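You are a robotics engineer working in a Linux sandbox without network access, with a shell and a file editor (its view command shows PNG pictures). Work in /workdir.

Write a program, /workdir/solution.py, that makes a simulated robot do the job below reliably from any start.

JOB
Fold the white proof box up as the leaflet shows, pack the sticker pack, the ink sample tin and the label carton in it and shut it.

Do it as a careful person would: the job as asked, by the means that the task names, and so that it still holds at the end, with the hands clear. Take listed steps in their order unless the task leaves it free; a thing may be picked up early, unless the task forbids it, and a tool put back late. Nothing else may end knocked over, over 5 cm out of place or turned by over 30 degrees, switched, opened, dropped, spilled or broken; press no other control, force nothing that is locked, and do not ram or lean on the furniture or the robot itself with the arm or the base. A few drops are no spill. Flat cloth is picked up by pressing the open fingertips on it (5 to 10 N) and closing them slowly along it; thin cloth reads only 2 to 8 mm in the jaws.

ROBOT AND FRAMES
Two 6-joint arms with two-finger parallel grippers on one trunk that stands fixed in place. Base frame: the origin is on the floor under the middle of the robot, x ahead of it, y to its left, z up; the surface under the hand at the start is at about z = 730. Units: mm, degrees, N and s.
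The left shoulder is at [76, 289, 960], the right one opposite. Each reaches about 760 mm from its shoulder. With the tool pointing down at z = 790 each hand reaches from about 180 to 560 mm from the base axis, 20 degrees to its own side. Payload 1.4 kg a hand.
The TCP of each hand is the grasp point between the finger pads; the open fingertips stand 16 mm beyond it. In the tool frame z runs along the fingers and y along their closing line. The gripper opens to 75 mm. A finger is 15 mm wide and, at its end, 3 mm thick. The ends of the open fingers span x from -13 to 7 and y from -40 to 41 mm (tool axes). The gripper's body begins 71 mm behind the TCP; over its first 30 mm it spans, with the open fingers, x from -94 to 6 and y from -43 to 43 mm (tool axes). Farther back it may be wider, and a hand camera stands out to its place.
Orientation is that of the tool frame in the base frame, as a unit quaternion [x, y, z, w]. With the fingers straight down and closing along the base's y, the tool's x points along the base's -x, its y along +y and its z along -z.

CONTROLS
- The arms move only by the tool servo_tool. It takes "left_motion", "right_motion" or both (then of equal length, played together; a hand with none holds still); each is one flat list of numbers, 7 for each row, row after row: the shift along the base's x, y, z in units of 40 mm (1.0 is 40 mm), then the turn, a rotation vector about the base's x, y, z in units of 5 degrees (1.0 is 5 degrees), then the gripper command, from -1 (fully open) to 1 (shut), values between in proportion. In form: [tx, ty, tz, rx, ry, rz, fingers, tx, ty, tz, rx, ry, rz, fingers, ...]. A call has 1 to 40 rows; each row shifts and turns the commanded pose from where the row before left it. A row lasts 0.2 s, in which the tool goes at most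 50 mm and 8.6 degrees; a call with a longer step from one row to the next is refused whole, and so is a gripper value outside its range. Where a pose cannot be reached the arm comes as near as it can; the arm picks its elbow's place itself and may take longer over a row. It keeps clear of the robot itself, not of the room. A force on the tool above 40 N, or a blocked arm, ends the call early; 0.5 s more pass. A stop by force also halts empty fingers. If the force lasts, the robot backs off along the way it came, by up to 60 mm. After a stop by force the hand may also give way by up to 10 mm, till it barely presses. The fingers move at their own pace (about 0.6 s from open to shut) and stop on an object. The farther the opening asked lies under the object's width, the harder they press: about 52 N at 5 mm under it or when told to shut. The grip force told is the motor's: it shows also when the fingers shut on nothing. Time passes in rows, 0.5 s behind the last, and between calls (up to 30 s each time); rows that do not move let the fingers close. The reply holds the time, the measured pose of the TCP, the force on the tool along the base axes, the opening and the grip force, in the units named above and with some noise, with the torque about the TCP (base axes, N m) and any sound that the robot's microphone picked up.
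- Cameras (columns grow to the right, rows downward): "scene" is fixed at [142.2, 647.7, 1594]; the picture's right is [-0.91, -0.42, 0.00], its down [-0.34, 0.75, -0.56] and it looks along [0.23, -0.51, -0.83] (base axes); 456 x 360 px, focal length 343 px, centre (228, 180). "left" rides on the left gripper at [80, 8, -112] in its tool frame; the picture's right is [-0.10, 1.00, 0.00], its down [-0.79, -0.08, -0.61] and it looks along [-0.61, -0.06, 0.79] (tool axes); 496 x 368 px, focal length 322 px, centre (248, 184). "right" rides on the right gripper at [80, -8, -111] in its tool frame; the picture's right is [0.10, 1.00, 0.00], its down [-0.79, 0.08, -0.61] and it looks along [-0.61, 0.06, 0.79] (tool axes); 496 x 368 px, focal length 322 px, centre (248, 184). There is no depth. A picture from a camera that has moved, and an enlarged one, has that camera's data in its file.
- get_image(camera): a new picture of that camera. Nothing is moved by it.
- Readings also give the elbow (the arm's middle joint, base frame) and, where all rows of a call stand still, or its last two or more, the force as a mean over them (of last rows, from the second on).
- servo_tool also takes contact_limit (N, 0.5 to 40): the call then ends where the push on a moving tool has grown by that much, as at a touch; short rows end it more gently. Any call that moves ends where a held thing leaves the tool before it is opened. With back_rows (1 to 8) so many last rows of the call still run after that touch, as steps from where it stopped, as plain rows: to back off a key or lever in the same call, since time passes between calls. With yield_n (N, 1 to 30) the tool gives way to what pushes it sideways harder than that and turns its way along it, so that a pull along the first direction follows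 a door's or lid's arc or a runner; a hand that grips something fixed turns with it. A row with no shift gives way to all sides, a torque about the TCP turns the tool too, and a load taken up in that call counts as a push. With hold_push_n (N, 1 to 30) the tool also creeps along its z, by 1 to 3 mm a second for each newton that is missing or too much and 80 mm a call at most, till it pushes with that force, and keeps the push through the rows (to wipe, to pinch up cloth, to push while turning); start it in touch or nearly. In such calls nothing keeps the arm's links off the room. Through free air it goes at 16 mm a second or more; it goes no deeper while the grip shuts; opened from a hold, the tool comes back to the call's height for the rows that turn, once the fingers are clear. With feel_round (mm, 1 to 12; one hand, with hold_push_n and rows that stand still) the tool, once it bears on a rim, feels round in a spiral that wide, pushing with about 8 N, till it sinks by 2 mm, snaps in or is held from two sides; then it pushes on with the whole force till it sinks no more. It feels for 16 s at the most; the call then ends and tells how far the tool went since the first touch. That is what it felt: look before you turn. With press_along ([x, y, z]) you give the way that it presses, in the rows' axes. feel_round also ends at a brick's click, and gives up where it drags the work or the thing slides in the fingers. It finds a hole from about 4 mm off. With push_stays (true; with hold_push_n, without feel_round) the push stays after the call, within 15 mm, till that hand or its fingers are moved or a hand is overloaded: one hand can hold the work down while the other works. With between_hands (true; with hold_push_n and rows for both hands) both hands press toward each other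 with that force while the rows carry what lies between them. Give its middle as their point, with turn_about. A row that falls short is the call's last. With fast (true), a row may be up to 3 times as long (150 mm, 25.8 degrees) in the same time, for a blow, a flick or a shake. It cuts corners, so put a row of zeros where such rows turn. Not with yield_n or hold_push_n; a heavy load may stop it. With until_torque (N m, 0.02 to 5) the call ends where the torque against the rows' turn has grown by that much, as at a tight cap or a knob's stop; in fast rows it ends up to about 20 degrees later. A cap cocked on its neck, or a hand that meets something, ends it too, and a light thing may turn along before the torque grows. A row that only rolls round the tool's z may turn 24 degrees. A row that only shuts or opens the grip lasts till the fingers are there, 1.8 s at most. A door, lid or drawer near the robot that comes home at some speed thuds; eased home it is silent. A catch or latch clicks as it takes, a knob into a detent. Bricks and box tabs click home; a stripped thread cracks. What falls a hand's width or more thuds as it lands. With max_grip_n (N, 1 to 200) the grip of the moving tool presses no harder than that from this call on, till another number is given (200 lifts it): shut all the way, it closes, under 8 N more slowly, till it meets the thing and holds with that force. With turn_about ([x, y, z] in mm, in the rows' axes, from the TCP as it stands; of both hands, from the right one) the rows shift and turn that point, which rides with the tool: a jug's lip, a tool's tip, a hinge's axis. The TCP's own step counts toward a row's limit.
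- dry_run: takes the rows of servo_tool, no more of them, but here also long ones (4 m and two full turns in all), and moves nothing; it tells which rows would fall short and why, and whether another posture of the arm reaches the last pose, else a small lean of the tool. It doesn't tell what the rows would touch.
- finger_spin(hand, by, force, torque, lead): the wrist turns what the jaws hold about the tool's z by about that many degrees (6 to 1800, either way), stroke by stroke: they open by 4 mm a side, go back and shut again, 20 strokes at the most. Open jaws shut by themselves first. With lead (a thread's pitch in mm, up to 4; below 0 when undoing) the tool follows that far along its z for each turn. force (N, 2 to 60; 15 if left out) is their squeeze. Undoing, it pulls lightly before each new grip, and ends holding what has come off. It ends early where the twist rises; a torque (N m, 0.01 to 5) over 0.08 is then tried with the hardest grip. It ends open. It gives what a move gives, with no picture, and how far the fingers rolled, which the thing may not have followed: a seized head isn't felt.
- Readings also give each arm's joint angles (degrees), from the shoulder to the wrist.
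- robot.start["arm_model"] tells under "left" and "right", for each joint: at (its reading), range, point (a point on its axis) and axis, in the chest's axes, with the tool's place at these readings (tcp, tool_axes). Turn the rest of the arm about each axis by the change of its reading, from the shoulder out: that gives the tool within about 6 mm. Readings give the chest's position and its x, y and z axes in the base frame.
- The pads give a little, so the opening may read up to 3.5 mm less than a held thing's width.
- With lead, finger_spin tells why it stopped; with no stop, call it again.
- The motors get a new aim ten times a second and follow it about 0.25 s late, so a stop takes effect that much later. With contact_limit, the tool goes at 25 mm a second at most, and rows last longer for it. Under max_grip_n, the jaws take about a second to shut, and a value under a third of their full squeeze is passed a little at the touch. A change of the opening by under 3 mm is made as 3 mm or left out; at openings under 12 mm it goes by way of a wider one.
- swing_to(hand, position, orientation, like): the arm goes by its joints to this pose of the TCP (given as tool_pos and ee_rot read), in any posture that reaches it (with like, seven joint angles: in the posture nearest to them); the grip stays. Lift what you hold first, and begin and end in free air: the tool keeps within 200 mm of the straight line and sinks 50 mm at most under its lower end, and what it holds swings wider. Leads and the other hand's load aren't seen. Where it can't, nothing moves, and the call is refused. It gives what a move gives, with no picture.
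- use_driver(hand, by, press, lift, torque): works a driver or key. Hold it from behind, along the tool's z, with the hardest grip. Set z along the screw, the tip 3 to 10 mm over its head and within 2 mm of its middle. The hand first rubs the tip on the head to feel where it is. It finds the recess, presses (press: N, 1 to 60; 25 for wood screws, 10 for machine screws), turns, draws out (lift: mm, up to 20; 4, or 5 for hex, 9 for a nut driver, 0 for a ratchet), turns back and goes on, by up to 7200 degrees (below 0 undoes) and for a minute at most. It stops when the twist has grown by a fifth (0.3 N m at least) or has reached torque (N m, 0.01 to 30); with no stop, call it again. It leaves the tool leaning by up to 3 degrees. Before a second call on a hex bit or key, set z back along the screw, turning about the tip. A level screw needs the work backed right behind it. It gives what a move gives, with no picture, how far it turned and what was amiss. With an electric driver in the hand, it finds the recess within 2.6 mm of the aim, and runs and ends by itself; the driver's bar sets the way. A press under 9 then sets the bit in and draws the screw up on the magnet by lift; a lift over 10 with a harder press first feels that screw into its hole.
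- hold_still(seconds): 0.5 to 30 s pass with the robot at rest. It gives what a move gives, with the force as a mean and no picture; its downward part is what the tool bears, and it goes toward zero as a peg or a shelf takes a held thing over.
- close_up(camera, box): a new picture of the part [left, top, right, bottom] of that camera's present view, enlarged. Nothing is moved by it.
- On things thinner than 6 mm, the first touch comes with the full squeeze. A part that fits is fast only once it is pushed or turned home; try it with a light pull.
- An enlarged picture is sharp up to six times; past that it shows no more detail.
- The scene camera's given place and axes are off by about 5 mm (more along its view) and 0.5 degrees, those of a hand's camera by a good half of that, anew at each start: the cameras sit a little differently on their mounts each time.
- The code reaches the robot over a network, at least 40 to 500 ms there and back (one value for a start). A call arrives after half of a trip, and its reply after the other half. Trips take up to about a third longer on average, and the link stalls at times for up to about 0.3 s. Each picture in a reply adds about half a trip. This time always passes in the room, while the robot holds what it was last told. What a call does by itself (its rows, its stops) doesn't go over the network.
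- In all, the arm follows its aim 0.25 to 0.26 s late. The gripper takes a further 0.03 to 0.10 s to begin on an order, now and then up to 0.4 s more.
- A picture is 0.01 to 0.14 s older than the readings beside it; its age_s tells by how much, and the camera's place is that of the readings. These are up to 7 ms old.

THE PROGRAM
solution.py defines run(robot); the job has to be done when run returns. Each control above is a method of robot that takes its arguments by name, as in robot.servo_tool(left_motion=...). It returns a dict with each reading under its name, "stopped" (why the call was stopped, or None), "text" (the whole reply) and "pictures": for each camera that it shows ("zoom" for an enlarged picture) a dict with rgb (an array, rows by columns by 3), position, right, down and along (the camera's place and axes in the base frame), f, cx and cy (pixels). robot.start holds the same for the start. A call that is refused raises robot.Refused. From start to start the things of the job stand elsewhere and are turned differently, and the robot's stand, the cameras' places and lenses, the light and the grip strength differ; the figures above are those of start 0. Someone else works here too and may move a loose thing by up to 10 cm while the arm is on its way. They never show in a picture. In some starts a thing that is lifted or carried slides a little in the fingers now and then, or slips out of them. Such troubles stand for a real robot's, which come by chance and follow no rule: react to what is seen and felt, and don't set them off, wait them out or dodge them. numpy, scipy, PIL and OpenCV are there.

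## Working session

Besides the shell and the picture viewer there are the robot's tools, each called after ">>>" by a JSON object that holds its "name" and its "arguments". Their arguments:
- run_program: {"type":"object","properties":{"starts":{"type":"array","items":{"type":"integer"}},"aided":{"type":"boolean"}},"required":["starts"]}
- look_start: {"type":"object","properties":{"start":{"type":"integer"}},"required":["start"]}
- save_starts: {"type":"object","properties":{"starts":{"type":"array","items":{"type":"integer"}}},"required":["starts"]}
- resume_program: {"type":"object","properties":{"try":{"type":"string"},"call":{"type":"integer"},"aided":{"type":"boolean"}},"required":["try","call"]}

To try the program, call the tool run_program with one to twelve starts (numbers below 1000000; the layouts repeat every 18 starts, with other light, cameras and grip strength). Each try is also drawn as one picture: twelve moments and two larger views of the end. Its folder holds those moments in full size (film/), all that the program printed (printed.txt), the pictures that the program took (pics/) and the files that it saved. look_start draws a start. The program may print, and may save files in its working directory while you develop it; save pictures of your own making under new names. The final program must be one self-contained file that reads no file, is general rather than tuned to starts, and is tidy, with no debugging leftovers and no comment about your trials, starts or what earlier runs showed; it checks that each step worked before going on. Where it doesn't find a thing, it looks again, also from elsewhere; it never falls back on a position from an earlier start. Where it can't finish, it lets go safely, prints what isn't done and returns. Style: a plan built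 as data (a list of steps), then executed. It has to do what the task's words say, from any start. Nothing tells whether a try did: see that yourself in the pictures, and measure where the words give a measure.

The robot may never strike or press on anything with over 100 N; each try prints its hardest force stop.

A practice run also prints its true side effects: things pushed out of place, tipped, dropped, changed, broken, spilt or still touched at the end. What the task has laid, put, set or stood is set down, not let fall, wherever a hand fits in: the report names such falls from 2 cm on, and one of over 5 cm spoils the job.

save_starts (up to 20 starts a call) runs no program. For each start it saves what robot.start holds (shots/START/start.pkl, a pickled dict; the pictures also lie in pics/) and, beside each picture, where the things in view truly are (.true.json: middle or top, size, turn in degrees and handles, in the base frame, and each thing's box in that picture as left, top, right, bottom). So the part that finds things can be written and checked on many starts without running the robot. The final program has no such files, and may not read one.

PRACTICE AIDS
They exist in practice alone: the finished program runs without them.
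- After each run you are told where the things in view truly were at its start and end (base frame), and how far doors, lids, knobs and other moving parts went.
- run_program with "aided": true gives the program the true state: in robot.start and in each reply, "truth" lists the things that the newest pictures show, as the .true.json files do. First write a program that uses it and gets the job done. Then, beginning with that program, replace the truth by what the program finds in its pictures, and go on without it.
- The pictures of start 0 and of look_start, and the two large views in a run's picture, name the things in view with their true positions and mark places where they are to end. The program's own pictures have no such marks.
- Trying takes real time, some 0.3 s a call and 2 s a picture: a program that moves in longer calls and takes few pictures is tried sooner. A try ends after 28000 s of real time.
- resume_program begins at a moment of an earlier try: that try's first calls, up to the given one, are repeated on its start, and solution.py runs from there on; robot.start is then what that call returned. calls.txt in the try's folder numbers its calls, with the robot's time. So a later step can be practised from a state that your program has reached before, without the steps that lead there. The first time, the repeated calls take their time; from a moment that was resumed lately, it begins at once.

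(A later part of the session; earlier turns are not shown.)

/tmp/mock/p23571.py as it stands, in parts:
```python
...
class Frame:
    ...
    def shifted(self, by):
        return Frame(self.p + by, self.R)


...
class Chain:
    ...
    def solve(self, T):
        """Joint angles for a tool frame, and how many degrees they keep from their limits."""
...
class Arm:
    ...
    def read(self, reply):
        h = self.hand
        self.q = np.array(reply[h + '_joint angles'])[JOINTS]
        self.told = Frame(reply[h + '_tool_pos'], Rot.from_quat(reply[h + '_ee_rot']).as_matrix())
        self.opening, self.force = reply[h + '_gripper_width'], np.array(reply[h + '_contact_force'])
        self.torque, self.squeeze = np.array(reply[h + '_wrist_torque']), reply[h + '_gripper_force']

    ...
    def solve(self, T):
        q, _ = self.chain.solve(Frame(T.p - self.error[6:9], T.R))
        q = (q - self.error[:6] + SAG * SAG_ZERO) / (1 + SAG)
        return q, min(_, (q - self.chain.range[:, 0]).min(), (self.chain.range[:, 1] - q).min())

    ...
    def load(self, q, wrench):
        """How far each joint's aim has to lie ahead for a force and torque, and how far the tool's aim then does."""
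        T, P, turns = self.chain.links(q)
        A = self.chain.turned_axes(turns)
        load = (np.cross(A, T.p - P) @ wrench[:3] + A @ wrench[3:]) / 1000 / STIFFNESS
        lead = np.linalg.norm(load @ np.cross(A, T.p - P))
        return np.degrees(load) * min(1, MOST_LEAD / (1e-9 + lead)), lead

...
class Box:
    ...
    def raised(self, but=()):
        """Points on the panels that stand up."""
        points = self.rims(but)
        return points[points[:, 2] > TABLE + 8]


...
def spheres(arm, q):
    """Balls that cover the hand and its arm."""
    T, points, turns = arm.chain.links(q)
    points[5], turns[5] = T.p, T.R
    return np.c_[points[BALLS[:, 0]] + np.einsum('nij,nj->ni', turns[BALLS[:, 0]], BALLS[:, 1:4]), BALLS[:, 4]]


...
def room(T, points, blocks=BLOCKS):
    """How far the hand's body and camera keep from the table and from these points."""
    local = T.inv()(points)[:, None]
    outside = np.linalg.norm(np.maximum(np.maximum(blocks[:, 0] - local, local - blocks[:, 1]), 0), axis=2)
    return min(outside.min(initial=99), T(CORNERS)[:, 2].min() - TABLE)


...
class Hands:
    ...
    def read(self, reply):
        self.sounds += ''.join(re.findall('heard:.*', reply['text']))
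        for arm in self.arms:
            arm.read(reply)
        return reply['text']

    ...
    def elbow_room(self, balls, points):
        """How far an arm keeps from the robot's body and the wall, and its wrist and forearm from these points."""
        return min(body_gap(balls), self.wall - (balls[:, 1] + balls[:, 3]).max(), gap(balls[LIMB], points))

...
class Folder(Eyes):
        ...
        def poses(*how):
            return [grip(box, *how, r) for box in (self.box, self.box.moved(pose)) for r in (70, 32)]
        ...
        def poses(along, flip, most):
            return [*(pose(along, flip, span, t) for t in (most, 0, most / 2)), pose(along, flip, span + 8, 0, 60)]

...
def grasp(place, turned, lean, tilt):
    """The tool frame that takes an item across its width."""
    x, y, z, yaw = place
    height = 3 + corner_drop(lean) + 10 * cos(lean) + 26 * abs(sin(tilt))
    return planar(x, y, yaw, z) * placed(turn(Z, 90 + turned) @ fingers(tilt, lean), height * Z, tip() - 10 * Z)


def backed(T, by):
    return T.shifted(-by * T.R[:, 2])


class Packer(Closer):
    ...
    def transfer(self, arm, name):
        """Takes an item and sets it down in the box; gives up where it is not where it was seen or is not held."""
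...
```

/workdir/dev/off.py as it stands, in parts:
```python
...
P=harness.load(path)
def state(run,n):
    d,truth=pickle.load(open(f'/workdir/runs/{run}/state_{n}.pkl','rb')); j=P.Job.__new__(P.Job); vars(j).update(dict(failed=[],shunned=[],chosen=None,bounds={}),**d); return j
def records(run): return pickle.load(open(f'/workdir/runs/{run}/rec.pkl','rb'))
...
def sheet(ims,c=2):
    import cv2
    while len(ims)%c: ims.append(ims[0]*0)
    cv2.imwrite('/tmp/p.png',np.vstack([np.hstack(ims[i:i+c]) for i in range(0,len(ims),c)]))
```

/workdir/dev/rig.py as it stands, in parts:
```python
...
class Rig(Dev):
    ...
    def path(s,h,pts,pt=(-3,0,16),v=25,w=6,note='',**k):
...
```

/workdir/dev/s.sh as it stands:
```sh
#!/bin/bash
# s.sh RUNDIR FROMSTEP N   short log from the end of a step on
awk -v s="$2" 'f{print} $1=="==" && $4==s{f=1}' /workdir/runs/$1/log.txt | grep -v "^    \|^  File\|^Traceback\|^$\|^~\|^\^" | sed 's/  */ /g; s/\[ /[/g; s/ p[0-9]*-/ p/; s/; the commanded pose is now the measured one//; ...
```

```bash
cd /workdir; cat > /tmp/a.py <<'E'
import sys; sys.path.insert(0,'/workdir/dev')
from off import *
from itertools import product
j=state('105_start64',1037); arm=j.right
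print(j.box.pose, j.items, j.edge, j.leaflet.min(0), j.leaflet.max(0), j.board.min(0), j.board.max(0))
name='sticker pack'
pts=np.r_[j.box.raised(),j.things]
for how in product((0,180), range(-40, 41, 10), (0, -8, 8)):
    take=P.grasp(j.items[name],*how); Ts=[P.backed(take,70),take.shifted(60*P.Z),take]
    m=[arm.solve(T)[1] for T in Ts]
    if min(m)>-4:
        r=j.transfer.reach(j,arm,name)
        print(how,np.round(m),np.round([P.room(T,pts)-3 for T in Ts]),np.round([j.elbow_room(P.spheres(arm,arm.solve(T)[0]),pts)/2 for T in Ts]), [np.round([arm.solve(T)[1] for T in r.poses(*how,s)[3:]]) for s in (0,180)])
E
python3 /tmp/a.py; W=150 dev/s.sh 105_start51 2 24;  W=150 dev/s.sh 105_start51 9 44
```

```text
[379.7 119.6  15.2] {'sticker pack': array([ 524.3, -198.7,  739. ,  -19.7]), 'ink sample tin': array([ 484.9, -280.4,  739. ,  133.6]), 'label carton': array([ 456.2, -365. ,  739. ,  -25.5])} 263.5 [ 403.6 -330.1  730. ] [ 546.5 -111.3  992. ] [ 368.3 -441.5  745. ] [ 608.4 -124.5  745. ]
(0, -40, 0) [57. 64. 64.] [ 7. -3. -3.] [26.  3. -3.] [array([48., 53.]), array([-47., -43.])]
(0, -40, -8) [55. 57. 57.] [ 4. -3. -3.] [26.  4. -3.] [array([36., 42.]), array([-39., -37.])]
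(0, -40, 8) [51. 62. 59.] [ 5. -3. -3.] [25.  4. -2.] [array([59., 64.]), array([-55., -52.])]
(0, -30, 0) [66. 61. 66.] [-3. -3. -3.] [  5.  -7. -12.] [array([32., 39.]), array([-32., -27.])]
(0, -30, -8) [56. 51. 56.] [-3. -3. -3.] [  6.  -9. -10.] [array([20., 27.]), array([-32., -32.])]
(0, -30, 8) [63. 70. 69.] [-3. -3. -3.] [  6.  -4. -14.] [array([44., 51.]), array([-42., -37.])]
(0, -20, 0) [50. 43. 48.] [-3. -3. -3.] [ -6. -11. -14.] [array([17., 24.]), array([-23., -23.])]
(0, -20, -8) [38. 33. 38.] [-3. -3. -3.] [ -7. -10. -15.] [array([ 4., 11.]), array([-26., -26.])]
(0, -20, 8) [58. 51. 57.] [-3. -3. -3.] [ -3. -10. -12.] [array([28., 36.]), array([-27., -21.])]
(0, -10, 0) [28. 25. 30.] [-3. -3. -3.] [-10.  -6. -19.] [array([1., 8.]), array([-19., -19.])]
(0, -10, -8) [16. 15. 20.] [-3. -3. -3.] [-10.  -7. -18.] [array([-11.,  -4.]), array([-22., -22.])]
(0, -10, 8) [39. 33. 38.] [-3. -3. -3.] [ -9.  -4. -21.] [array([12., 19.]), array([-17., -16.])]
(0, 0, 0) [ 6.  7. 11.] [-3. -3. -3.] [ 9.  9. -3.] [array([-14.,  -8.]), array([-16., -16.])]
(0, 0, 8) [15. 14. 19.] [-3. -3. -3.] [10. 10. -4.] [array([-4.,  2.]), array([-14., -14.])]
 lay[0,1] p62 [368 153 -11.8] s0.89
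 route hold 4/4 [368 153 -11.8] -> [360 160 -7.5] 115s
 carry[0,0,1,0] p63 [360 160 -7.9] s0.86
 roll_ear[-1,0,84] p65 [360 160 -8.2] s0 LBE=89(89)
 route hold 3/3 [360 160 -8.2] -> [360 160 -7.5] 113s
 carry[0,0,1,0] p66 [359 161 -7.9] s0.88
 roll_ear[-1,0,88] p68 [355 162 -8.3] s0 RBE=89(90)
 route hold 2/2 [355 162 -8.3] -> [360 160 -7.5] 94s
 carry[0,0,1,0] p69 [355 159 -7.5] s0.87
 route hold 2/2 [355 159 -7.5] -> [360 160 -7.5] 91s
 carry[0,0,1,0] p70 [355 160 -7.4] s0.87
 route hold 2/2 [355 160 -7.4] -> [360 160 -7.5] 88s
 carry[0,0,1,0] p71 [355 159 -7.5] s0.89
 route hold 2/2 [355 159 -7.5] -> [360 160 -7.5] 83s
 carry[0,0,1,0] p72 [354 158 -7.6] s0.88
 route hold 2/2 [354 158 -7.6] -> [360 160 -7.5] 80s
 carry[0,0,1,0] p73 [354 158 -7.4] s0.88
 route hold 2/2 [354 158 -7.4] -> [360 160 -7.5] 82s
 carry[0,0,1,0] p74 [355 159 -7.5] s0.89
 route hold 2/2 [355 159 -7.5] -> [360 160 -7.5] 80s
 carry[1,0,-1,-20] p75 [357 157 -7.5] s0.86
PRINT Once more, since the box does not come to where the hands reach it
== 553 trouble
 carry[1,0,-1,-20] p77 [357 158 -7.3] s0.83
 transfer[0,-10,0,0] p170 [361 98 7.1] s0 WT=89(82) IW=89(97)
 T 1327 [46 64.5][83 40.4] R[-83 84.2] lid69 p172 [2 -12 0.5] BW=90 LID=58 FL=67
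 T 1333 [41 68 ][78 43.2] R[-74 77.8] lid70 p173 [4 -20 0.5] BW=90 LID=52 FL=67
 T 1338 [44 66.2][81 42.3] R[-68 78.1] lid71 p174 [4 -20 0.5] BW=90 LID=51 FL=67
 T 1341 [44 62.6][84 41.7] R[-68 70.1] lid75 p175 [4 -20 0.5] BW=90 LID=54 FL=67
 T 1343 [43 61.8][83 42.3] R[-69 62.7] lid78 p176 [4 -20 0.5] BW=90 LID=56 FL=67
 T 1348 [43 60.7][84 43.] R[-71 53.8] lid80 p177 [4 -20 0.5] BW=90 LID=59 FL=67
 T 1364 [54 64.7][90 37.7] R[-76 101.6] lid65 p179 [58 -23 4.5] BW=77 LID=41 FL=67
 T 1370 [50 70.7][85 43.6] R[-70 94 ] lid66 p180 [58 -25 4.5] BW=77 LID=40 FL=67
 T 1374 [50 70.8][86 44.2] R[-66 94.1] lid67 p181 [58 -25 4.5] BW=77 LID=40 FL=67
 T 1380 [50 65.1][88 41.5] R[-67 84.5] lid71 p182 [58 -25 4.5] BW=78 LID=42 FL=67
 T 1382 [49 62.8][89 42.1] R[-68 74.4] lid75 p183 [58 -25 4.5] BW=80 LID=42 FL=67
 T 1385 [46 60.7][87 42.7] R[-71 60.4] lid80 p184 [58 -25 4.5] BW=84 LID=42 FL=67
 T 1400 [50 64.3][86 37.1] R[-79 86.7] lid72 p186 [59 -34 5.5] BW=72 LID=39 FL=67
 T 1406 [47 71.3][82 44.1] R[-72 79.1] lid73 p187 [59 -34 5.5] BW=72 LID=39 FL=67
 T 1409 [47 70.2][83 43.4] R[-69 78.5] lid74 p188 [59 -34 5.5] BW=72 LID=39 FL=67
 T 1414 [47 64.7][85 41.2] R[-71 69.2] lid78 p189 [59 -34 5.5] BW=74 LID=39 FL=67
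 T 1417 [46 64.8][84 41.7] R[-71 67.6] lid79 p190 [59 -34 6.5] BW=75 LID=39 FL=67
 T 1419 [46 64.7][84 42.3] R[-72 67 ] lid80 p191 [59 -34 6.5] BW=75 LID=39 FL=67
PRINT Once more, since the flap does not go in
== 1420 trouble
 lower_lid[45] p193 [422 57 13.6] s0 WT=88(81) IW=89(98) BW=47(48) LID=33(32)
 lower_lid[45] p195 [424 56 13.3] s0 WT=88(81) IW=89(98)
 T 1489 [48 60.3][85 36.7] R[-87 78.2] lid72 p197 [-1 -4 -0.7] BW=90 LID=68 FL=78
 T 1495 [46 61.2][83 37.6] R[-76 70.8] lid73 p198 [-1 -4 -0.7] BW=90 LID=68 FL=98
 T 1500 [45 62.2][83 38.8] R[-68 70.9] lid74 p199 [-1 -4 -0.7] BW=90 LID=67 FL=111
 T 1503 [46 59.8][85 39.2] R[-68 62.1] lid78 p200 [-1 -4 -0.7] BW=89 LID=71 FL=112
 T 1507 [45 57.9][85 38.3] R[-68 59 ] lid79 p201 [-1 -4 -0.7] BW=90 LID=72 FL=114
 T 1511 [45 57 ][85 38 ] R[-69 54.1] lid80 p202 [-1 -4 -0.7] BW=90 LID=74 FL=113
 press_lid[0,-30] p204 [425 46 12.7] s0 WT=88(81) IW=89(98) LID=96(92) FL=57(88)
== 1531 10 shut the lid and tuck its flap in
end 1532 t2902
```

```bash
cd /workdir; awk '$1=="==" && $4==9{f=1} f{print}' runs/105_start51/log.txt | sed 's/  */ /g; s/ dq.*//' | cut -c1-150 | head -64; cat > /tmp/a.py <<'E'
import sys; sys.path.insert(0,'/workdir/dev')
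from off import *
import cv2
R=records('105_start64')
sheet([np.ascontiguousarray(r['pic']['rgb'][:,:,::-1]) for r in R[:4]])
for r in R[:4]: print([(t['name'],np.round(t.get('middle',t.get('top'))),t.get('size')) for t in r['truth'] if 'proof' not in t['name']])
E
python3 /tmp/a.py
```

```text
== 1273 t2577 9 pack the three items
 choose peer<look r [400. -30. 10. 20.] ease 12.0
 1275 travel<view r [-96. 43.7 265.6] miss [ 0.7 -0.2 -1.1] w 45.9 F [3. 3. 2.]
 choose peer<look r [370. 40. -20. 0.] ease 12.0
 1279 travel<view r [-116.9 -2.4 202.2] miss [ 1. 2.8 -1.7] w 0.0 F [2. 3. 1.]
 transfer[0,-10,0,0] p169-170 t2586 [361.8 98. 7.1] e[ 3.5 -1.3 0.5] s0.79 WT=89(82) IW=89(97)
 choose shut<attempt r [ 90. -55.] ease 12.0
 1283 travel<hold_front r [ 0.2 -78.1 62.4] miss [ 0.1 1.9 -1.6] w 0.0 F [-2. 1. 3.]
 1284 settle<travel r [ 0.8 -80.4 62.4] miss [ 0.7 -0.4 -1.6] w 0.0 F [-1. -0. 1.]
 1285 settle<travel r [ 0.9 -80.2 63.4] miss [ 0.8 -0.1 -0.6] w 0.0 F [0. 0. 1.]
 1286 hold_front<shut r [ -18.8 -106.3 3.1] miss [-18.8 -26.3 -51.9] w 0.0 F [ 1. 1. -1.]
 choose shut<attempt l [45.] ease 12.0
 1288 travel<lower_lid l [ -1.1 236.6 42.9] miss [-1.2 -2. -2.1] w 0.0 F [-2. -1. 1.]
 1289 lower_lid<shut l [ -0.3 165.4 47.6] miss [-0.4 -2.8 -3.1] w 44.6 F [ 2. 2. -2.]
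 1290 track<lower_lid l [ 0.1 128.6 67.4] miss [ 0.1 -2.2 -2.9] w 44.3 F [ 2. 1. -1.]
 1291 settle<track l [ -1.8 128.6 68.7] miss [-1.9 -2.1 -1.5] w 44.3 F [-1. 2. -1.]
 1292 settle<track l [ -2.3 128.6 70. ] miss [-2.3 -2.1 -0.3] w 44.3 F [-0. 1. -2.]
 1293 settle<track l [ -0.3 130.6 71.6] miss [-0.3 -0.1 1.3] w 44.3 F [-0. 0. -0.]
 1294 track<lower_lid l [ 5. 102.1 74. ] miss [4.9 2.4 1.2] w 44.3 F [ 3. 1. -1.]
 1295 settle<track l [ 0.2 99.6 74.2] miss [ 0.1 -0.1 1.4] w 44.3 F [ 0. 1. -1.]
 1296 track<lower_lid l [ 0.2 72.8 62. ] miss [ 0.2 2.1 -2. ] w 44.3 F [-1. 3. 1.]
 1297 settle<track l [-0.5 72.6 62. ] miss [-0.5 1.9 -2. ] w 44.3 F [-0. 1. 1.]
 1298 settle<track l [-0.8 71.7 61.5] miss [-0.8 1. -2.5] w 44.3 F [0. 1. 1.]
 1299 settle<track l [-1.1 70.5 63.4] miss [-1.1 -0.2 -0.6] w 44.3 F [-2. 2. 1.]
 1300 track<lower_lid l [ 0.9 66.9 61.3] miss [0.8 0.6 3.1] w 44.6 F [-0. 2. 3.]
 1301 settle<track l [ 0.9 65.7 60.5] miss [ 0.9 -0.6 2.3] w 44.6 F [-0. 2. 4.]
 1302 settle<track l [ 1.1 64.7 60.3] miss [ 1.1 -1.6 2.2] w 44.6 F [1. 3. 4.]
 1303 settle<track l [ 1.2 64.7 59.6] miss [ 1.2 -1.6 1.5] w 44.6 F [0. 2. 3.]
 1304 track<lower_lid l [ 1.4 63.4 59. ] miss [ 1.4 -2. 3.7] w 44.6 F [-1. 3. 4.]
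 1305 settle<track l [ 1.1 63.6 58.9] miss [ 1. -1.8 3.6] w 44.6 F [-0. 2. 3.]
 1306 settle<track l [ 1. 64.2 57.9] miss [ 0.9 -1.2 2.5] w 44.6 F [0. 2. 3.]
 1307 settle<track l [ 0.9 64.4 57. ] miss [ 0.9 -1. 1.7] w 44.6 F [1. 2. 4.]
 1308 track<lower_lid l [ 0.3 62.3 52.9] miss [ 0.2 -2.8 -0.6] w 44.6 F [3. 2. 2.]
 1309 settle<track l [ 0.5 63.4 52.5] miss [ 0.5 -1.7 -0.9] w 44.6 F [2. 1. 2.]
 1310 settle<track l [ 1. 64.8 53.3] miss [ 1. -0.4 -0.2] w 44.8 F [3. 0. 4.]
 1312 tuck_flap<shut l [ 0.3 62.4 53.6] miss [-0.4 -1.9 0.3] w 44.6 F [1. 2. 1.]
 1313 tuck_flap<shut r [ -2.7 -135.1 60.5] miss [-2.8 -0.1 -1.4] w 0.0 F [-2. 0. -1.]
 choose peer<sight_lid r [400. 15. -20. 0.] ease 12.0
 1315 travel<view r [-163.8 -80.2 252.7] miss [ 0.2 1.8 -2. ] w 0.0 F [ 1. -0. -1.]
 1318 travel<lead_flap r [ -0.3 -108.2 101.1] miss [-0.3 2.2 -3.1] w 0.0 F [-1. -0. 1.]
 1319 settle<travel r [ -2.5 -109.7 101.5] miss [-2.5 0.7 -2.7] w 0.0 F [-3. -0. 1.]
 1320 settle<travel r [ 0.2 -109.9 104.1] miss [ 0.2 0.5 -0.1] w 0.0 F [-2. 0. 1.]
 1321 track<lead_flap r [ 2.6 -96.5 97.9] miss [ 2.5 -2.2 1.7] w 0.0 F [-0. -2. 2.]
 1322 settle<track r [ 1.9 -95. 96. ] miss [ 1.8 -0.7 -0.1] w 0.0 F [ 2. -2. 2.]
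 1323 settle<track r [ 1.5 -94. 95.8] miss [ 1.5 0.3 -0.4] w 0.0 F [ 0. -1. 1.]
 1324 settle<track r [ -0. -93.8 95.1] miss [-0.1 0.6 -1.1] w 0.0 F [ 2. -1. -0.]
 1325 lead_flap<tuck_flap l [ 0.8 65.2 52.4] miss [ 0. -0.6 -0.9] w 44.6 F [0. 2. 1.]
 1325 lead_flap<tuck_flap r [ -1.5 -82.7 88.2] miss [-1.6 2.3 3.3] w 0.0 F [-1. -0. 1.]
 1326 settle<lead_flap r [ -2.4 -83.7 84.2] miss [-2.4 1.3 -0.7] w 0.0 F [-2. -1. 2.]
 T 1327 [46.6 64.5][83.8 40.4] R[-83.7 84.2] lid69 p172 [ 2.3 -12.2 0.5] BW=90 LID=58 FL=67
 1328 lead_flap<tuck_flap l [ 1.3 57.5 55.1] miss [ 0.5 -8.1 2. ] w 44.6 F [ 2. 1. -1.]
 1328 lead_flap<tuck_flap r [ -4.1 -72.2 79.9] miss [-4.2 4.8 2.5] w 0.0 F [-2. -2. 1.]
 1329 settle<lead_flap r [ -0.3 -73.2 80.3] miss [-0.3 3.7 2.9] w 0.0 F [0. 0. 0.]
 1330 settle<lead_flap r [ -1. -74.6 77.8] miss [-1. 2.4 0.4] w 0.0 F [0. 1. 0.]
 1331 settle<lead_flap l [ 1.5 59.2 55. ] miss [ 0.7 -6.4 1.9] w 44.6 F [-0. -0. -1.]
 1332 settle<lead_flap l [ 2. 59.7 55.6] miss [ 1.2 -5.9 2.5] w 44.6 F [-0. -0. 2.]
 T 1333 [41.2 68. ][78.2 43.2] R[-74.6 77.8] lid70 p173 [ 4.3 -20.2 0.5] BW=90 LID=52 FL=67
 1334 lead_flap<tuck_flap l [ 1.2 59.3 55.2] miss [ 0.4 -6. 2.4] w 44.6 F [-1. -1. 1.]
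 1334 lead_flap<tuck_flap r [ 0.4 -66.3 79.1] miss [0.4 3.9 3. ] w 0.0 F [-3. -1. 1.]
 1335 settle<lead_flap r [ 1.3 -68.7 78.1] miss [1.2 1.6 1.9] w 0.0 F [-3. 1. -0.]
 1336 settle<lead_flap l [ 1.5 61.1 54.6] miss [ 0.6 -4.3 1.8] w 44.6 F [-1. 1. 0.]
 1337 settle<lead_flap l [ 1.7 63.1 54.3] miss [ 0.8 -2.2 1.4] w 44.6 F [-1. -0. 0.]
 T 1338 [44.3 66.2][81.9 42.3] R[-68. 78.1] lid71 p174 [ 4.3 -20.2 0.5] BW=90 LID=51 FL=67
 1339 lead_flap<tuck_flap l [ 2.8 64.6 52.3] miss [1.9 0. 0.8] w 44.6 F [1. 1. 1.]AttributeError: 'NoneType' object has no attribute 'rint'

The above exception was the direct cause of the following exception:

Traceback (most recent call last):
  File "/tmp/a.py", line 6, in <module>
    for r in R[:4]: print([(t['name'],np.round(t.get('middle',t.get('top'))),t.get('size')) for t in r['truth'] if 'proof' not in t['name']])
                                      ~~~~~~~~^^^^^^^^^^^^^^^^^^^^^^^^^^^^^^
TypeError: loop of ufunc does not support argument 0 of type NoneType which has no callable rint method
```

View /tmp/p.png

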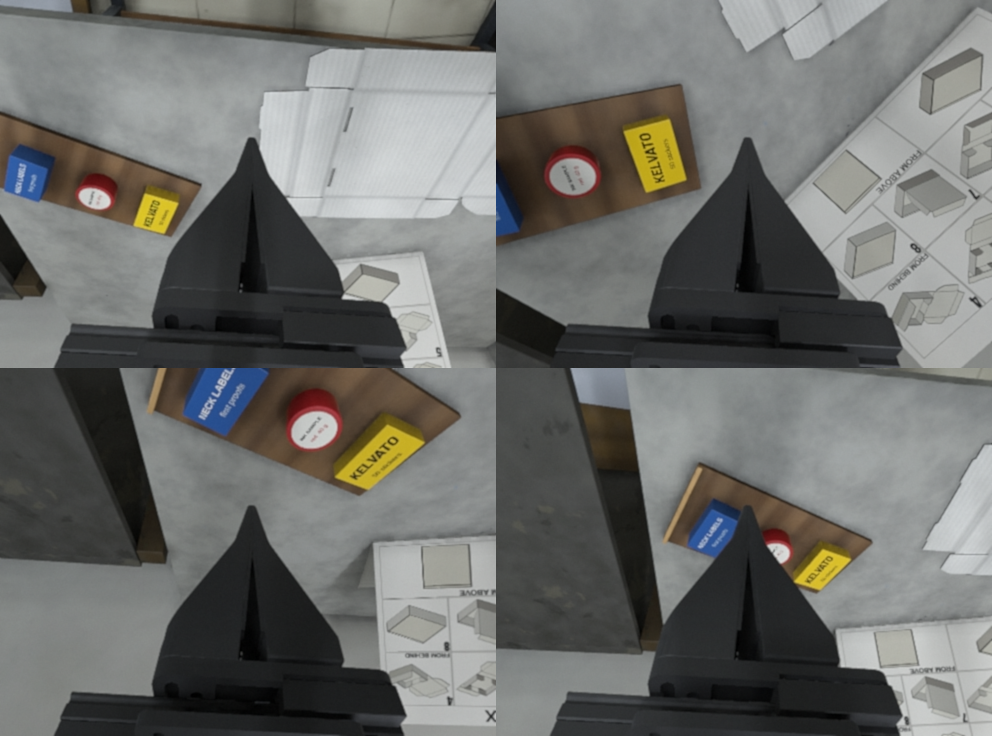

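```bash
cd /workdir; cat src/4b_survey.py
```

```text
# ---------------------------------------------------------------- seeing the table and what stands on it

BOARD_FLOOR, BOARD_RIM = TABLE + 9, TABLE + 15
LEAFLET_HEIGHT, LEAFLET_LEAN = 270, 14
Item = namedtuple('Item', 'length width height hues saturation grip spot')     # a round one is as wide as long
ITEMS = {
    'sticker pack': Item(80, 50, 20, (41, 70), .55, 12, (-34, 28)),
    'ink sample tin': Item(52, 52, 28, (-25, 12), .3, 14, (44, 26)),
    'label carton': Item(75, 45, 26, (195, 245), .35, 7, (10, -31)),
}


def near_blank(box, points):
    local = box.frame().inv()(points)
    return np.any([panel_at(local + 8 * vec(cos(a), sin(a), 0)) != 255 for a in range(0, 360, 45)], axis=0)


def edge_profiles(box, pictures, fans, signed):
    """For each point of these fans of lines on the table: how many pictures show an edge along the line through it."""
    profiles = np.zeros(fans.shape[:-1], np.float32)
    for picture in pictures:
        for profile, lines in zip(profiles, fans):
            profile += picture.evidence(lines[..., None, :], lines[0, 1] - lines[0, 0], np.array(signed), 3)
    return profiles * [~near_blank(box, lines) for lines in fans]


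def fan(xs, y, yaws, half, step):
    """Lines on the table through each x at this y, for each of these turns from the y axis."""
    return np.float32([vec(0, y, TABLE) + xs[:, None, None] * X + np.arange(-half, half, step)[:, None] * (turn(Z, yaw) @ Y) for yaw in yaws])


def table_edge(box, pictures):
    """How far ahead of the robot the table begins; where the trunk hides that, the table is known only under the blank's floor."""
    xs = np.arange(100, box.pose[0] - 60, 1.5)
    scores = edge_profiles(box, pictures, fan(xs, 105, np.linspace(-.9, .9, 5), 455, 8), False).sum(2).max(0)
    return xs[scores.argmax()] if scores.max() > 30 else box.pose[0] - 110


def leaflet_points(box, pictures):
    """Points on the face of the leaflet, which stands behind the blank and leans back."""
    yaws = np.arange(-30, 30.1, .75)
    lines = fan(np.arange(box.pose[0] + 110, 860, 2), 100, yaws, 440, 10)
    profiles = edge_profiles(box, pictures, lines, True)
    scores = uniform_filter1d(profiles, 36, axis=2).max(2)
    best = np.unravel_index(scores.argmax(), scores.shape)
    score, yaw, line, profile = scores[best], yaws[best[0]], lines[best], profiles[best]
    if score < 1:
        return None
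    total = np.cumsum(profile - .15 * score)
    first, last = np.unravel_index(np.triu(total - total[:, None]).argmax(), (len(total),) * 2)
    up = turn(Z, yaw) @ vec(sin(LEAFLET_LEAN), 0, cos(LEAFLET_LEAN))
    return np.concatenate([line[max(first - 1, 0):last + 4:3] + h * up for h in np.arange(0, LEAFLET_HEIGHT + 1, 30)])


def colours(picture):
    """Hue, saturation and value, with the camera's colour cast taken out."""
    rgb = picture.rgb.astype(np.float32)
    cast = np.median(rgb[picture.clear > 0], axis=0)
    return cv2.split(cv2.cvtColor(cv2.GaussianBlur(rgb / cast, (0, 0), .8), cv2.COLOR_RGB2HSV))


def blobs(mask):
    """The outlines of a mask's patches, the largest first."""
    outlines = cv2.findContours(np.uint8(mask), cv2.RETR_EXTERNAL, cv2.CHAIN_APPROX_NONE)[0]
    return [outline[:, 0] for outline in sorted(outlines, key=cv2.contourArea, reverse=True)]


def board_points(pictures, edge):
    """Points round the board on which the things lie."""
    grid = np.dstack(np.meshgrid(np.arange(edge - 20, 900, 3), np.arange(-600, 700, 3), BOARD_FLOOR))
    votes = 0
    for picture in pictures:
        _, saturation, value = colours(picture)
        votes = votes + sample(np.float32(np.where(saturation > .28, 1, -1) * (value > .4)), np.clip(picture.pixels(grid), -9, 999))
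    for blob in blobs(tidy(votes > 0, 5, -7))[:1]:
        corners = cv2.boxPoints(cv2.minAreaRect(np.float32(grid[blob[:, 1], blob[:, 0], :2])))
        if 25000 < cv2.contourArea(corners) < 70000:
            return np.insert(along_edges(corners.astype(float), 15), 2, BOARD_RIM, axis=1)


def item_corners(name, place):
    """The corners of an item that stands at x, y, z, turned by an angle."""
    length, width, height = ITEMS[name][:3]
    ring = [(a * length / 2, b * width / 2) for a, b in ((1, 1), (-1, 1), (-1, -1), (1, -1))] if width < length else [
        (length / 2 * cos(a), length / 2 * sin(a)) for a in range(0, 360, 15)]
    x, y, z, yaw = place
    return planar(x, y, yaw, z)([(*corner, z) for z in (height, 0) for corner in ring])


def find_item(name, picture, floor):
    """Where an item stands, from its coloured outline, and by how many millimetres that outline misses where it is in plain view."""
    height, (low, high), least = ITEMS[name][2:5]
    hue, saturation, value = colours(picture)
    ways, found = np.array([(cos(a), sin(a)) for a in range(0, 360, 15)]).T, []
    for rim in blobs(tidy(((hue - low) % 360 < high - low) & (saturation > least) & (value > .2), -3, 7))[:3]:
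        extent, ends = (rim @ ways).max(0) + .8, rim[(rim @ ways).argmax(0)]
        plain = picture.clear[ends[:, 1], ends[:, 0]] > 0
        ray = picture.camera.R @ np.r_[((rim.min(0) + rim.max(0)) / 2 - picture.centre) / picture.f, 1]
        depth = (floor + height / 2 - picture.camera.p[2]) / min(ray[2], -.1)

        def misfit(x):
            beyond = ((picture.pixels(item_corners(name, (*x[:2], floor, x[2]))) @ ways).max(0) - extent) * depth / picture.f
            return np.where(plain, beyond, np.minimum(beyond, 0))
        for yaw in (0, 45, 90, 135) if len(rim) > 50 and plain.mean() > .55 else ():
            fit = least_squares(misfit, np.r_[(picture.camera.p + depth * ray)[:2], yaw], loss='soft_l1')
            found.append((np.insert(fit.x, 2, floor), np.abs(fit.fun).sum() / plain.sum()))
    return min(found, key=lambda f: f[1], default=(None, np.inf))
```

```bash
cd /workdir; cat > /tmp/a.py <<'E'
import sys; sys.path.insert(0,'/workdir/dev')
from off import *
import glob,re
R=records('105_start64')
print([t for t in R[1]['truth'] if 'proof' not in t['name']])
for d in sorted(glob.glob('runs/10[2-5]_start*')):
    run=d.split('/')[1]
    m=re.search(r'== (\d+) t\d+ 0 find',open(d+'/log.txt').read())
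    if not m: continue
    j=state(run,m[1]); L=j.leaflet[j.leaflet[:,2]<731]
    tr=pickle.load(open(f'{d}/state_{m[1]}.pkl','rb'))[1]
    print(run,L[0][:2].round(),L[-1][:2].round(),round(np.linalg.norm(L[0]-L[-1])),[(k[:7],np.round(t.get('centre',t.get('middle'))[:2]),t.get('turn')) for k,t in tr.items() if 'leaf' in k], 'board',j.board.mean(0)[:2].round())
E
python3 /tmp/a.py; sed -n 1,140p src/4a_vision.py
```

```text
[{'name': 'sticker pack', 'centre': [514.0, -198.0, 749.0], 'size': [80.0, 50.0, 20.0], 'yaw': 161.0, 'tilt': 0, 'foot_top_z': [739.0, 759.0]}, {'name': 'ink sample tin', 'centre': [476.0, -277.0, 753.0], 'size': [52.0, 52.0, 28.0], 'yaw': 158.0, 'tilt': 0, 'foot_top_z': [739.0, 767.0]}, {'name': 'label carton', 'centre': [450.0, -364.0, 752.0], 'size': [75.0, 45.0, 26.0], 'yaw': 154.0, 'tilt': 0, 'foot_top_z': [739.0, 765.0]}]
102_start18 [ 628. -120.] [599. 330.] 450 [] board [ 474. -173.]
102_start19 [ 651. -145.] [558. 296.] 450 [] board [ 375. -265.]
102_start20 [530. -56.] [635. 382.] 450 [] board [ 392. -234.]
102_start21 [741. -29.] [806. 417.] 450 [] board [ 553. -260.]
102_start22 [665.  11.] [736. 456.] 450 [('box lea', array([806., 211.]), None)] board [ 645. -210.]
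102_start23 [573. -87.] [655. 356.] 450 [] board [ 449. -248.]
102_start25 [ 651. -302.] [563. 139.] 450 [('box lea', array([721., -53.]), None)] board [ 344. -383.]
102_start26 [540. -19.] [599. 427.] 450 [('box lea', array([674., 191.]), None)] board [ 332. -155.]
102_start27 [ 773. -245.] [697. 199.] 450 [] board [ 472. -305.]
102_start30 [ 731. -115.] [637. 325.] 450 [] board [ 442. -274.]
102_start32 [ 737. -159.] [690. 289.] 450 [] board [ 514. -172.]
102_start34 [721. -60.] [733. 390.] 450 [] board [ 596. -247.]
104_start36 [ 639. -119.] [597. 329.] 450 [] board [ 473. -174.]
104_start37 [ 651. -145.] [557. 296.] 450 [] board [ 372. -264.]
104_start38 [528. -56.] [626. 353.] 420 [] board [ 392. -239.]
104_start39 [743. -29.] [802. 417.] 450 [] board [ 554. -259.]
104_start40 [668.  11.] [733. 456.] 450 [('box lea', array([806., 211.]), None)] board [ 643. -207.]
104_start41 [575. -87.] [651. 356.] 450 [] board [ 450. -248.]
104_start42 [639. -24.] [505. 406.] 450 [('box lea', array([672., 219.]), None)] board [ 433. -226.]
104_start43 [ 653. -301.] [560. 139.] 450 [('box lea', array([721., -53.]), None)] board [ 361. -322.]
104_start44 [540. -19.] [598. 427.] 450 [('box lea', array([674., 191.]), None)] board [ 344. -148.]
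104_start45 [ 769. -235.] [693. 208.] 450 [] board [ 470. -309.]
104_start46 [ 715. -134.] [615. 305.] 450 [] board [ 489. -283.]
104_start47 [ 619. -170.] [630. 280.] 450 [] board [ 445. -335.]
105_start48 [ 730. -115.] [637. 325.] 450 [] board [ 438. -261.]
105_start49 [565. -64.] [682. 370.] 450 [] board [ 388. -260.]
105_start50 [ 733. -169.] [692. 279.] 450 [] board [ 514. -172.]
105_start51 [486.  -5.] [614. 426.] 450 [] board [ 469. -288.]
105_start52 [720. -70.] [732. 380.] 450 [] board [ 595. -248.]
105_start53 [ 556. -110.] [575. 370.] 480 [] board [ 325. -264.]
105_start55 [ 654. -144.] [555. 295.] 450 [] board [ 375. -265.]
105_start56 [530. -56.] [635. 382.] 450 [] board [ 391. -232.]
105_start58 [672.  11.] [731. 457.] 450 [('box lea', array([806., 211.]), None)] board [ 644. -208.]
105_start59 [574. -87.] [650. 356.] 450 [('box lea', array([709., 117.]), None)] board [ 449. -251.]
105_start64 [ 404. -304.] [ 486. -111.] 210 [] board [ 488. -283.]
105_start65 [ 618. -170.] [630. 280.] 450 [] board [ 444. -335.]
# ---------------------------------------------------------------- seeing the box

SLOT = [(31.5, -81.3), (31.5, -76.7), (68, -76.7), (68, -81.3)]
SHEET_CORNER, SHEET_SCALE = vec(-150, -200), 4


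def draw_sheet():
    """The flat blank as a raster of panel numbers, 255 where there is no card."""
    sheet = np.full((550 * SHEET_SCALE, 300 * SHEET_SCALE), 255, np.uint8)
    for i, name in enumerate(PANELS):
        cv2.fillPoly(sheet, [np.int32(np.rint((outline(name) - SHEET_CORNER) * SHEET_SCALE))], i)
    return sheet


SHEET = draw_sheet()


def panel_at(points):
    i = np.clip(np.rint((points[..., :2] - SHEET_CORNER) * SHEET_SCALE), 0, np.array(SHEET.shape[::-1]) - 1).astype(int)
    return SHEET[i[..., 1], i[..., 0]]


def edge_samples():
    """Spots along the blank's cut edges and creases: panel, place, way out of the panel, and whether it is a crease."""
    found = []
    loops = [*((i, outline(name)) for i, name in enumerate(PANELS)), (0, np.array(SLOT)), (0, np.array(SLOT)[::-1] * (-1, 1))]
    for i, corners in loops:
        for a, b in zip(corners, np.roll(corners, -1, 0)):
            n, out = int(np.linalg.norm(b - a) / 5), unit(b - a)[::-1] * (1, -1)
            for spot in a + (b - a) * (np.arange(n)[:, None] + .5) / max(n, 1):
                beside = panel_at(spot + out)
                crease = i > 0 and beside == PANELS.index(HINGES[PANELS[i]][0])
                if crease or beside in (255, i):
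                    found.append((i, *spot, MID, *out, 0, crease))
    found = np.array(found)
    return found[:, 0].astype(int), found[:, 1:4], found[:, 4:7], found[:, 7] > 0


EDGE_PANEL, EDGE_SPOT, EDGE_OUT, EDGE_CREASE = edge_samples()


def marks(box, picture):
    """The box's edges that a camera should see: places, tangents (dark on their left), panels, and whether the dark side is known."""
    frames, eye = [box.panel(name) for name in PANELS], picture.camera.p
    R, origin = np.array([F.R for F in frames]), np.array([F.p for F in frames])
    spot = np.einsum('nij,nj->ni', R[EDGE_PANEL], EDGE_SPOT) + origin[EDGE_PANEL]
    out, up = np.einsum('nij,nj->ni', R[EDGE_PANEL], EDGE_OUT), R[EDGE_PANEL, :, 2]
    ray = eye - spot
    far = np.linalg.norm(ray, axis=1)
    facing, ahead = (ray * up).sum(1) / far, (ray * out).sum(1) / far
    face = np.where(facing > 0, 1, -1)[:, None] * up
    cut = ~EDGE_CREASE & (2 * MID * ahead * picture.f / far > .7)
    folded = vec(0, *box.angle.values())[EDGE_PANEL] > 35
    near = np.where(EDGE_CREASE, folded & (np.abs(facing) > .15), cut | (np.abs(facing) > .1))
    beyond = cut & (2 * MID * ahead * picture.f / far > 1.6) & (spot[:, 2] > TABLE + 6)
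    inward = np.where(EDGE_CREASE & (facing > 0), MID, 0)[:, None] * out
    P = np.r_[(spot + MID * face - inward)[near], (spot - MID * face)[beyond]]
    dark = np.r_[np.where(cut[:, None], -face, out)[near], face[beyond]]
    T = np.cross(up, out)
    T = np.r_[T[near], T[beyond]]
    T *= np.sign((np.cross(P - eye, T) * dark).sum(1))[:, None]
    panel = np.r_[EDGE_PANEL[near], EDGE_PANEL[beyond]]
    signed = np.r_[(cut | (~EDGE_CREASE & (face[:, 2] > .85)))[near], beyond[beyond]]

    local, lens = np.einsum('pji,pnj->pni', R, P - origin[:, None]), np.einsum('pji,pj->pi', R, eye - origin)[:, None]
    index, hidden = np.arange(len(PANELS))[:, None], False
    for level in (0, 2 * MID):
        t = (level - local[..., 2]) / (lens[..., 2] - local[..., 2] + 1e-9)
        hit = panel_at(local + t[..., None] * (lens - local)) == index
        hidden |= (hit & (t > .004) & (t < 1) & (index != panel)).any(0)
    return P[~hidden], T[~hidden], panel[~hidden], signed[~hidden]


def sample(image, at):
    return cv2.remap(image, at[..., 0].astype(np.float32), at[..., 1].astype(np.float32), cv2.INTER_LINEAR)


def tidy(mask, *steps):
    """Closes gaps (size above zero) and removes specks (below zero), in that order of steps."""
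    mask = np.uint8(mask)
    for size in steps:
        mask = cv2.morphologyEx(mask, cv2.MORPH_CLOSE if size > 0 else cv2.MORPH_OPEN, np.ones((abs(size),) * 2))
    return mask


class Picture:
    """A hand camera's picture, its edges, and where the camera was; what is dark and within these balls is the robot."""

    def __init__(self, arm, picture, balls):
        self.arm, self.q, self.camera = arm, arm.q.copy(), arm.camera(arm.q)
        self.rgb, self.f, self.centre = picture['rgb'], picture['f'], vec(picture['cx'], picture['cy']) - .5
        grey = cv2.GaussianBlur(np.float32(self.rgb.max(2)), (0, 0), 1.5)
        rays = np.dstack([*(np.mgrid[:grey.shape[0]:4, :grey.shape[1]:4][::-1] - self.centre[:, None, None]), np.full(grey[::4, ::4].shape, self.f)])
        centres = self.camera.inv()(balls[:, :3])
        ahead = rays @ centres.T / np.linalg.norm(rays, axis=2, keepdims=True)
        within = ((ahead > 0) & ((centres ** 2).sum(1) - ahead ** 2 < balls[:, 3] ** 2)).any(2)
        robot = tidy(grey < .4 * np.percentile(grey, 90), -5) & cv2.resize(np.uint8(within), grey.shape[::-1])
        self.clear = np.pad(1 - cv2.dilate(robot, np.ones((9, 9)))[2:-2, 2:-2], 2)

    @lru_cache(maxsize=4)
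    def slope(self):
        shade = np.log(cv2.GaussianBlur(np.float32(self.rgb.min(2)), (0, 0), .8) + 10)
        return np.dstack([cv2.Sobel(shade, cv2.CV_32F, *d) * self.clear / 8 for d in ((1, 0), (0, 1))])

    def pixels(self, points):
        d = (points - self.camera.p) @ self.camera.R
        return self.centre + self.f * d[..., :2] / np.maximum(d[..., 2:], 1e-3)

    def normals(self, P, T):
        n = np.cross(P - self.camera.p, T) @ self.camera.R[:, :2]
        return n / np.linalg.norm(n, axis=-1, keepdims=True)

    def shows(self, points):
        return sample(self.clear, np.clip(self.pixels(points), -9, 999)[None])[0] > 0

    @lru_cache(maxsize=4)
    def spread(self, reach):
        """For 16 directions, and 8 of either sign: by how many percent edges within so many pixels are commoner than by chance."""
        (gx, gy), size = np.moveaxis(self.slope(), 2, 0), (reach | 1,) * 2
        maps = np.zeros((24, *gx.shape), np.int8)
        for k in range(24):
            c, s = np.float32((cos(22.5 * k), sin(22.5 * k)))
            across = -gx * c - gy * s
            strong = np.clip(((across if k < 16 else np.abs(across)) - np.abs(gx * s - gy * c) - .006) / .025, 0, 1)
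            wide = cv2.blur(cv2.dilate(strong, np.ones(size)), size)
            maps[k] = np.rint(100 * (wide - cv2.blur(wide, (8 * reach + 15,) * 2) - .15) * self.clear)
        return maps

    def evidence(self, P, T, signed, reach):
        """How much better than by chance edges run within so many pixels of these marks."""
        at = np.clip(np.rint(self.pixels(P)), 0, np.array(self.clear.shape[::-1]) - 1).astype(int)
        n = self.normals(P, T)
        k = np.rint(np.arctan2(n[..., 1], n[..., 0]) * 8 / np.pi).astype(int) % 16
        return self.spread(reach)[np.where(signed, k, 16 + k % 8), at[..., 1], at[..., 0]].sum(-1, dtype=float) / 100

    def match(self, P, T, signed, reach):
        """For each mark: the image normal, how many pixels along it the edge lies, and how plain that edge is."""
        n, steps = self.normals(P, T), np.arange(-reach - .5, reach + .6, .5)
        g = sample(self.slope(), self.pixels(P)[:, None] + steps[:, None] * n[:, None])
        across, along = -(g * n[:, None]).sum(2), g[..., 0] * n[:, 1:] - g[..., 1] * n[:, :1]
```

```bash
cd /workdir; grep -h " hold_front<shut" runs/10[2-5]_start*/log.txt | sed 's/  */ /g; s/ dq.*//' | cut -c1-110;  for s in 49 50 52 53 55 56 59 65; do echo "-- $s"; W=150 dev/s.sh 105_start$s 9 100 | tail -5 | head -3; grep "press_lid<shut" runs/105_start$s/log.txt | grep -v "travel\|let_go\|choose" | sed 's/  */ /g; s/ dq.*//'; done
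```

```text
 1374 hold_front<shut r [ -5.7 -86.7 42.4] miss [ -5.7 -6.8 -12.6] w 0.0 F [ 1. 0. 11.]
 1025 hold_front<shut r [ -0.7 -83.2 50.2] miss [-0.6 -3.1 -4.8] w 0.0 F [-2. -0. 11.]
 996 hold_front<shut r [ -2.3 -82.4 49.9] miss [-2.3 -2.4 -5.1] w 0.0 F [ 2. -0. 12.]
 967 hold_front<shut r [ -3.1 -83.5 48. ] miss [-3. -3.5 -7. ] w 0.0 F [-2. 0. 14.]
 1039 hold_front<shut r [ -1.5 -82.4 48.9] miss [-1.5 -2.4 -6.1] w 0.0 F [-0. 2. 11.]
 1065 hold_front<shut r [ -3.3 -84.2 45.9] miss [-3.3 -4.2 -9.1] w 0.0 F [ 0. 0. 13.]
 1158 hold_front<shut r [ 0.1 -82.4 47. ] miss [ 0.1 -2.4 -8. ] w 0.0 F [ 1. -1. 12.]
 1067 hold_front<shut r [ -0.7 -83. 49.3] miss [-0.7 -3. -5.7] w 0.0 F [ 1. 0. 12.]
 1286 hold_front<shut r [ -18.8 -106.3 3.1] miss [-18.8 -26.3 -51.9] w 0.0 F [ 1. 1. -1.]
 1448 hold_front<shut r [ -15.6 -100.5 0.1] miss [-15.6 -20.5 -54.8] w 0.0 F [-2. 1. 2.]
 1090 hold_front<shut r [ -2.6 -85.2 46.7] miss [-2.6 -5.1 -8.3] w 0.0 F [-0. -0. 12.]
 1024 hold_front<shut r [ -3.3 -84.2 44.1] miss [ -3.3 -4.2 -10.8] w 0.0 F [ 0. -0. 10.]
 1183 hold_front<shut r [ -4.2 -83.8 48. ] miss [-4.2 -3.8 -7. ] w 0.0 F [ 1. 1. 13.]
 1090 hold_front<shut r [ -3.6 -82.9 48.4] miss [-3.5 -2.9 -6.6] w 0.0 F [-2. 2. 12.]
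 1103 hold_front<shut r [ -2.7 -81.9 48.2] miss [-2.6 -1.9 -6.8] w 0.0 F [-3. -0. 13.]
 958 hold_front<shut r [ -2.5 -82.6 48.1] miss [-2.5 -2.6 -6.8] w 0.0 F [-1. -1. 12.]
-- 49
 T 1201 [44 59.5][84 41.7] R[-69 66.9] lid76 p165 [-2 -1 0 ] BW=91 LID=74 FL=110
 T 1205 [42 56.5][84 41.8] R[-70 53.7] lid80 p166 [-2 -2 0 ] BW=91 LID=79 FL=108
 press_lid[90,-20] p168 [357 102 6.8] s0 LS=92(90) WT=89(82) IW=90(97) BW=97(88) LID=84(93) FL=71(87)
 1210 press_lid<shut r [ 2.2 -57.4 46.2] miss [ 2.2 -2.4 -6.8] w 0.0 F [1. 1. 2.]
-- 50
 T 1119 [44 58.4][84 40.9] R[-69 61.1] lid76 p138 [-2 -0 0.2] BW=90 LID=77 FL=110
 T 1121 [43 56.8][84 42.2] R[-70 57.1] lid80 p139 [-2 -0 0.2] BW=90 LID=80 FL=109
 press_lid[180,-30] p141 [447 83 8.8] s0 BW=86(88) LID=94(92) FL=65(88)
 1125 press_lid<shut r [ -2.9 -58. 48. ] miss [-2.9 -2.9 -5. ] w 0.0 F [-4. -2. 6.]
-- 52
 T 1131 [45 59.9][85 42.3] R[-68 66.6] lid76 p142 [-1 0 -0.4] BW=91 LID=76 FL=109
 T 1133 [44 56.6][85 41.9] R[-69 54.5] lid80 p143 [-1 0 -0.4] BW=91 LID=80 FL=110
 press_lid[90,-20] p145 [378 95 7 ] s0 WT=89(84) IW=89(95) BW=86(88) LID=95(93) FL=66(87)
 1138 press_lid<shut r [ 1.8 -57.4 44.8] miss [ 1.9 -2.4 -8.2] w 0.0 F [2. 1. 4.]
-- 53
 T 1062 [44 58.6][84 40.7] R[-69 63.6] lid76 p140 [-0 -1 0.2] BW=91 LID=74 FL=115
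 T 1064 [43 56.4][84 41 ] R[-69 54 ] lid80 p141 [-0 -1 0.2] BW=91 LID=78 FL=116
 press_lid[90,-20] p143 [382 41 7.7] s0 IW=90(94) BW=96(88) LID=84(92) FL=66(87)
 1068 press_lid<shut r [ -3.2 -58. 42.9] miss [ -3.2 -3. -10.1] w 0.0 F [2. 1. 2.]
-- 55
 T 1225 [43 59.5][83 41.4] R[-70 63.6] lid76 p164 [-1 -0 0.9] BW=91 LID=76 FL=110
 T 1227 [42 57.5][84 42 ] R[-70 56.4] lid80 p165 [-1 -0 0.9] BW=91 LID=78 FL=111
 press_lid[90,-30] p167 [380 106 0.3] s0 WT=92(84) BW=97(89) LID=85(94) FL=67(86)
 1231 press_lid<shut r [ -4.4 -59.5 44.4] miss [-4.4 -4.5 -8.6] w 0.0 F [2. 1. 4.]
-- 56
 T 1135 [44 59.6][84 42.2] R[-68 69.2] lid75 p145 [-4 -0 -0.1] BW=91 LID=73 FL=112
 T 1137 [42 55.5][84 41.9] R[-70 54.2] lid80 p146 [-4 -0 -0.1] BW=91 LID=78 FL=110
 press_lid[90,-30] p148 [361 99 6.8] s0 WT=89(81) IW=90(98) BW=85(88) LID=97(94) FL=68(86)
 1142 press_lid<shut r [ -0.5 -58.7 44.6] miss [-0.5 -3.7 -8.4] w 0.0 F [ 0. -0. 3.]
-- 59
 T 1146 [43 59.6][83 41.9] R[-68 67.3] lid76 p149 [-4 -1 0 ] BW=91 LID=73 FL=112
 T 1152 [41 55.6][83 40.9] R[-71 52.2] lid80 p150 [-4 -1 0 ] BW=91 LID=79 FL=110
 press_lid[90,-20] p152 [385 118 15.2] s0 WT=89(84) IW=89(95) BW=87(88) LID=94(92) FL=53(88)
 1157 press_lid<shut r [ 0. -58. 44.5] miss [ 0.1 -2.9 -8.5] w 0.0 F [6. 3. 4.]
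-- 65
 T 999 [43 59.8][84 43.2] R[-69 69.6] lid74 p134 [-4 -1 -0.1] BW=91 LID=73 FL=109
 T 1001 [41 56 ][83 43.3] R[-71 54.6] lid80 p135 [-4 -1 -0.1] BW=91 LID=78 FL=108
 press_lid[90,-20] p137 [361 104 0.3] s0 WT=88(82) IW=89(97) BW=96(90) LID=85(91) FL=58(89) LBE=90(95)
 1005 press_lid<shut r [ 2.3 -57.4 48.3] miss [ 2.3 -2.3 -4.6] w 0.0 F [2. 1. 3.]
```

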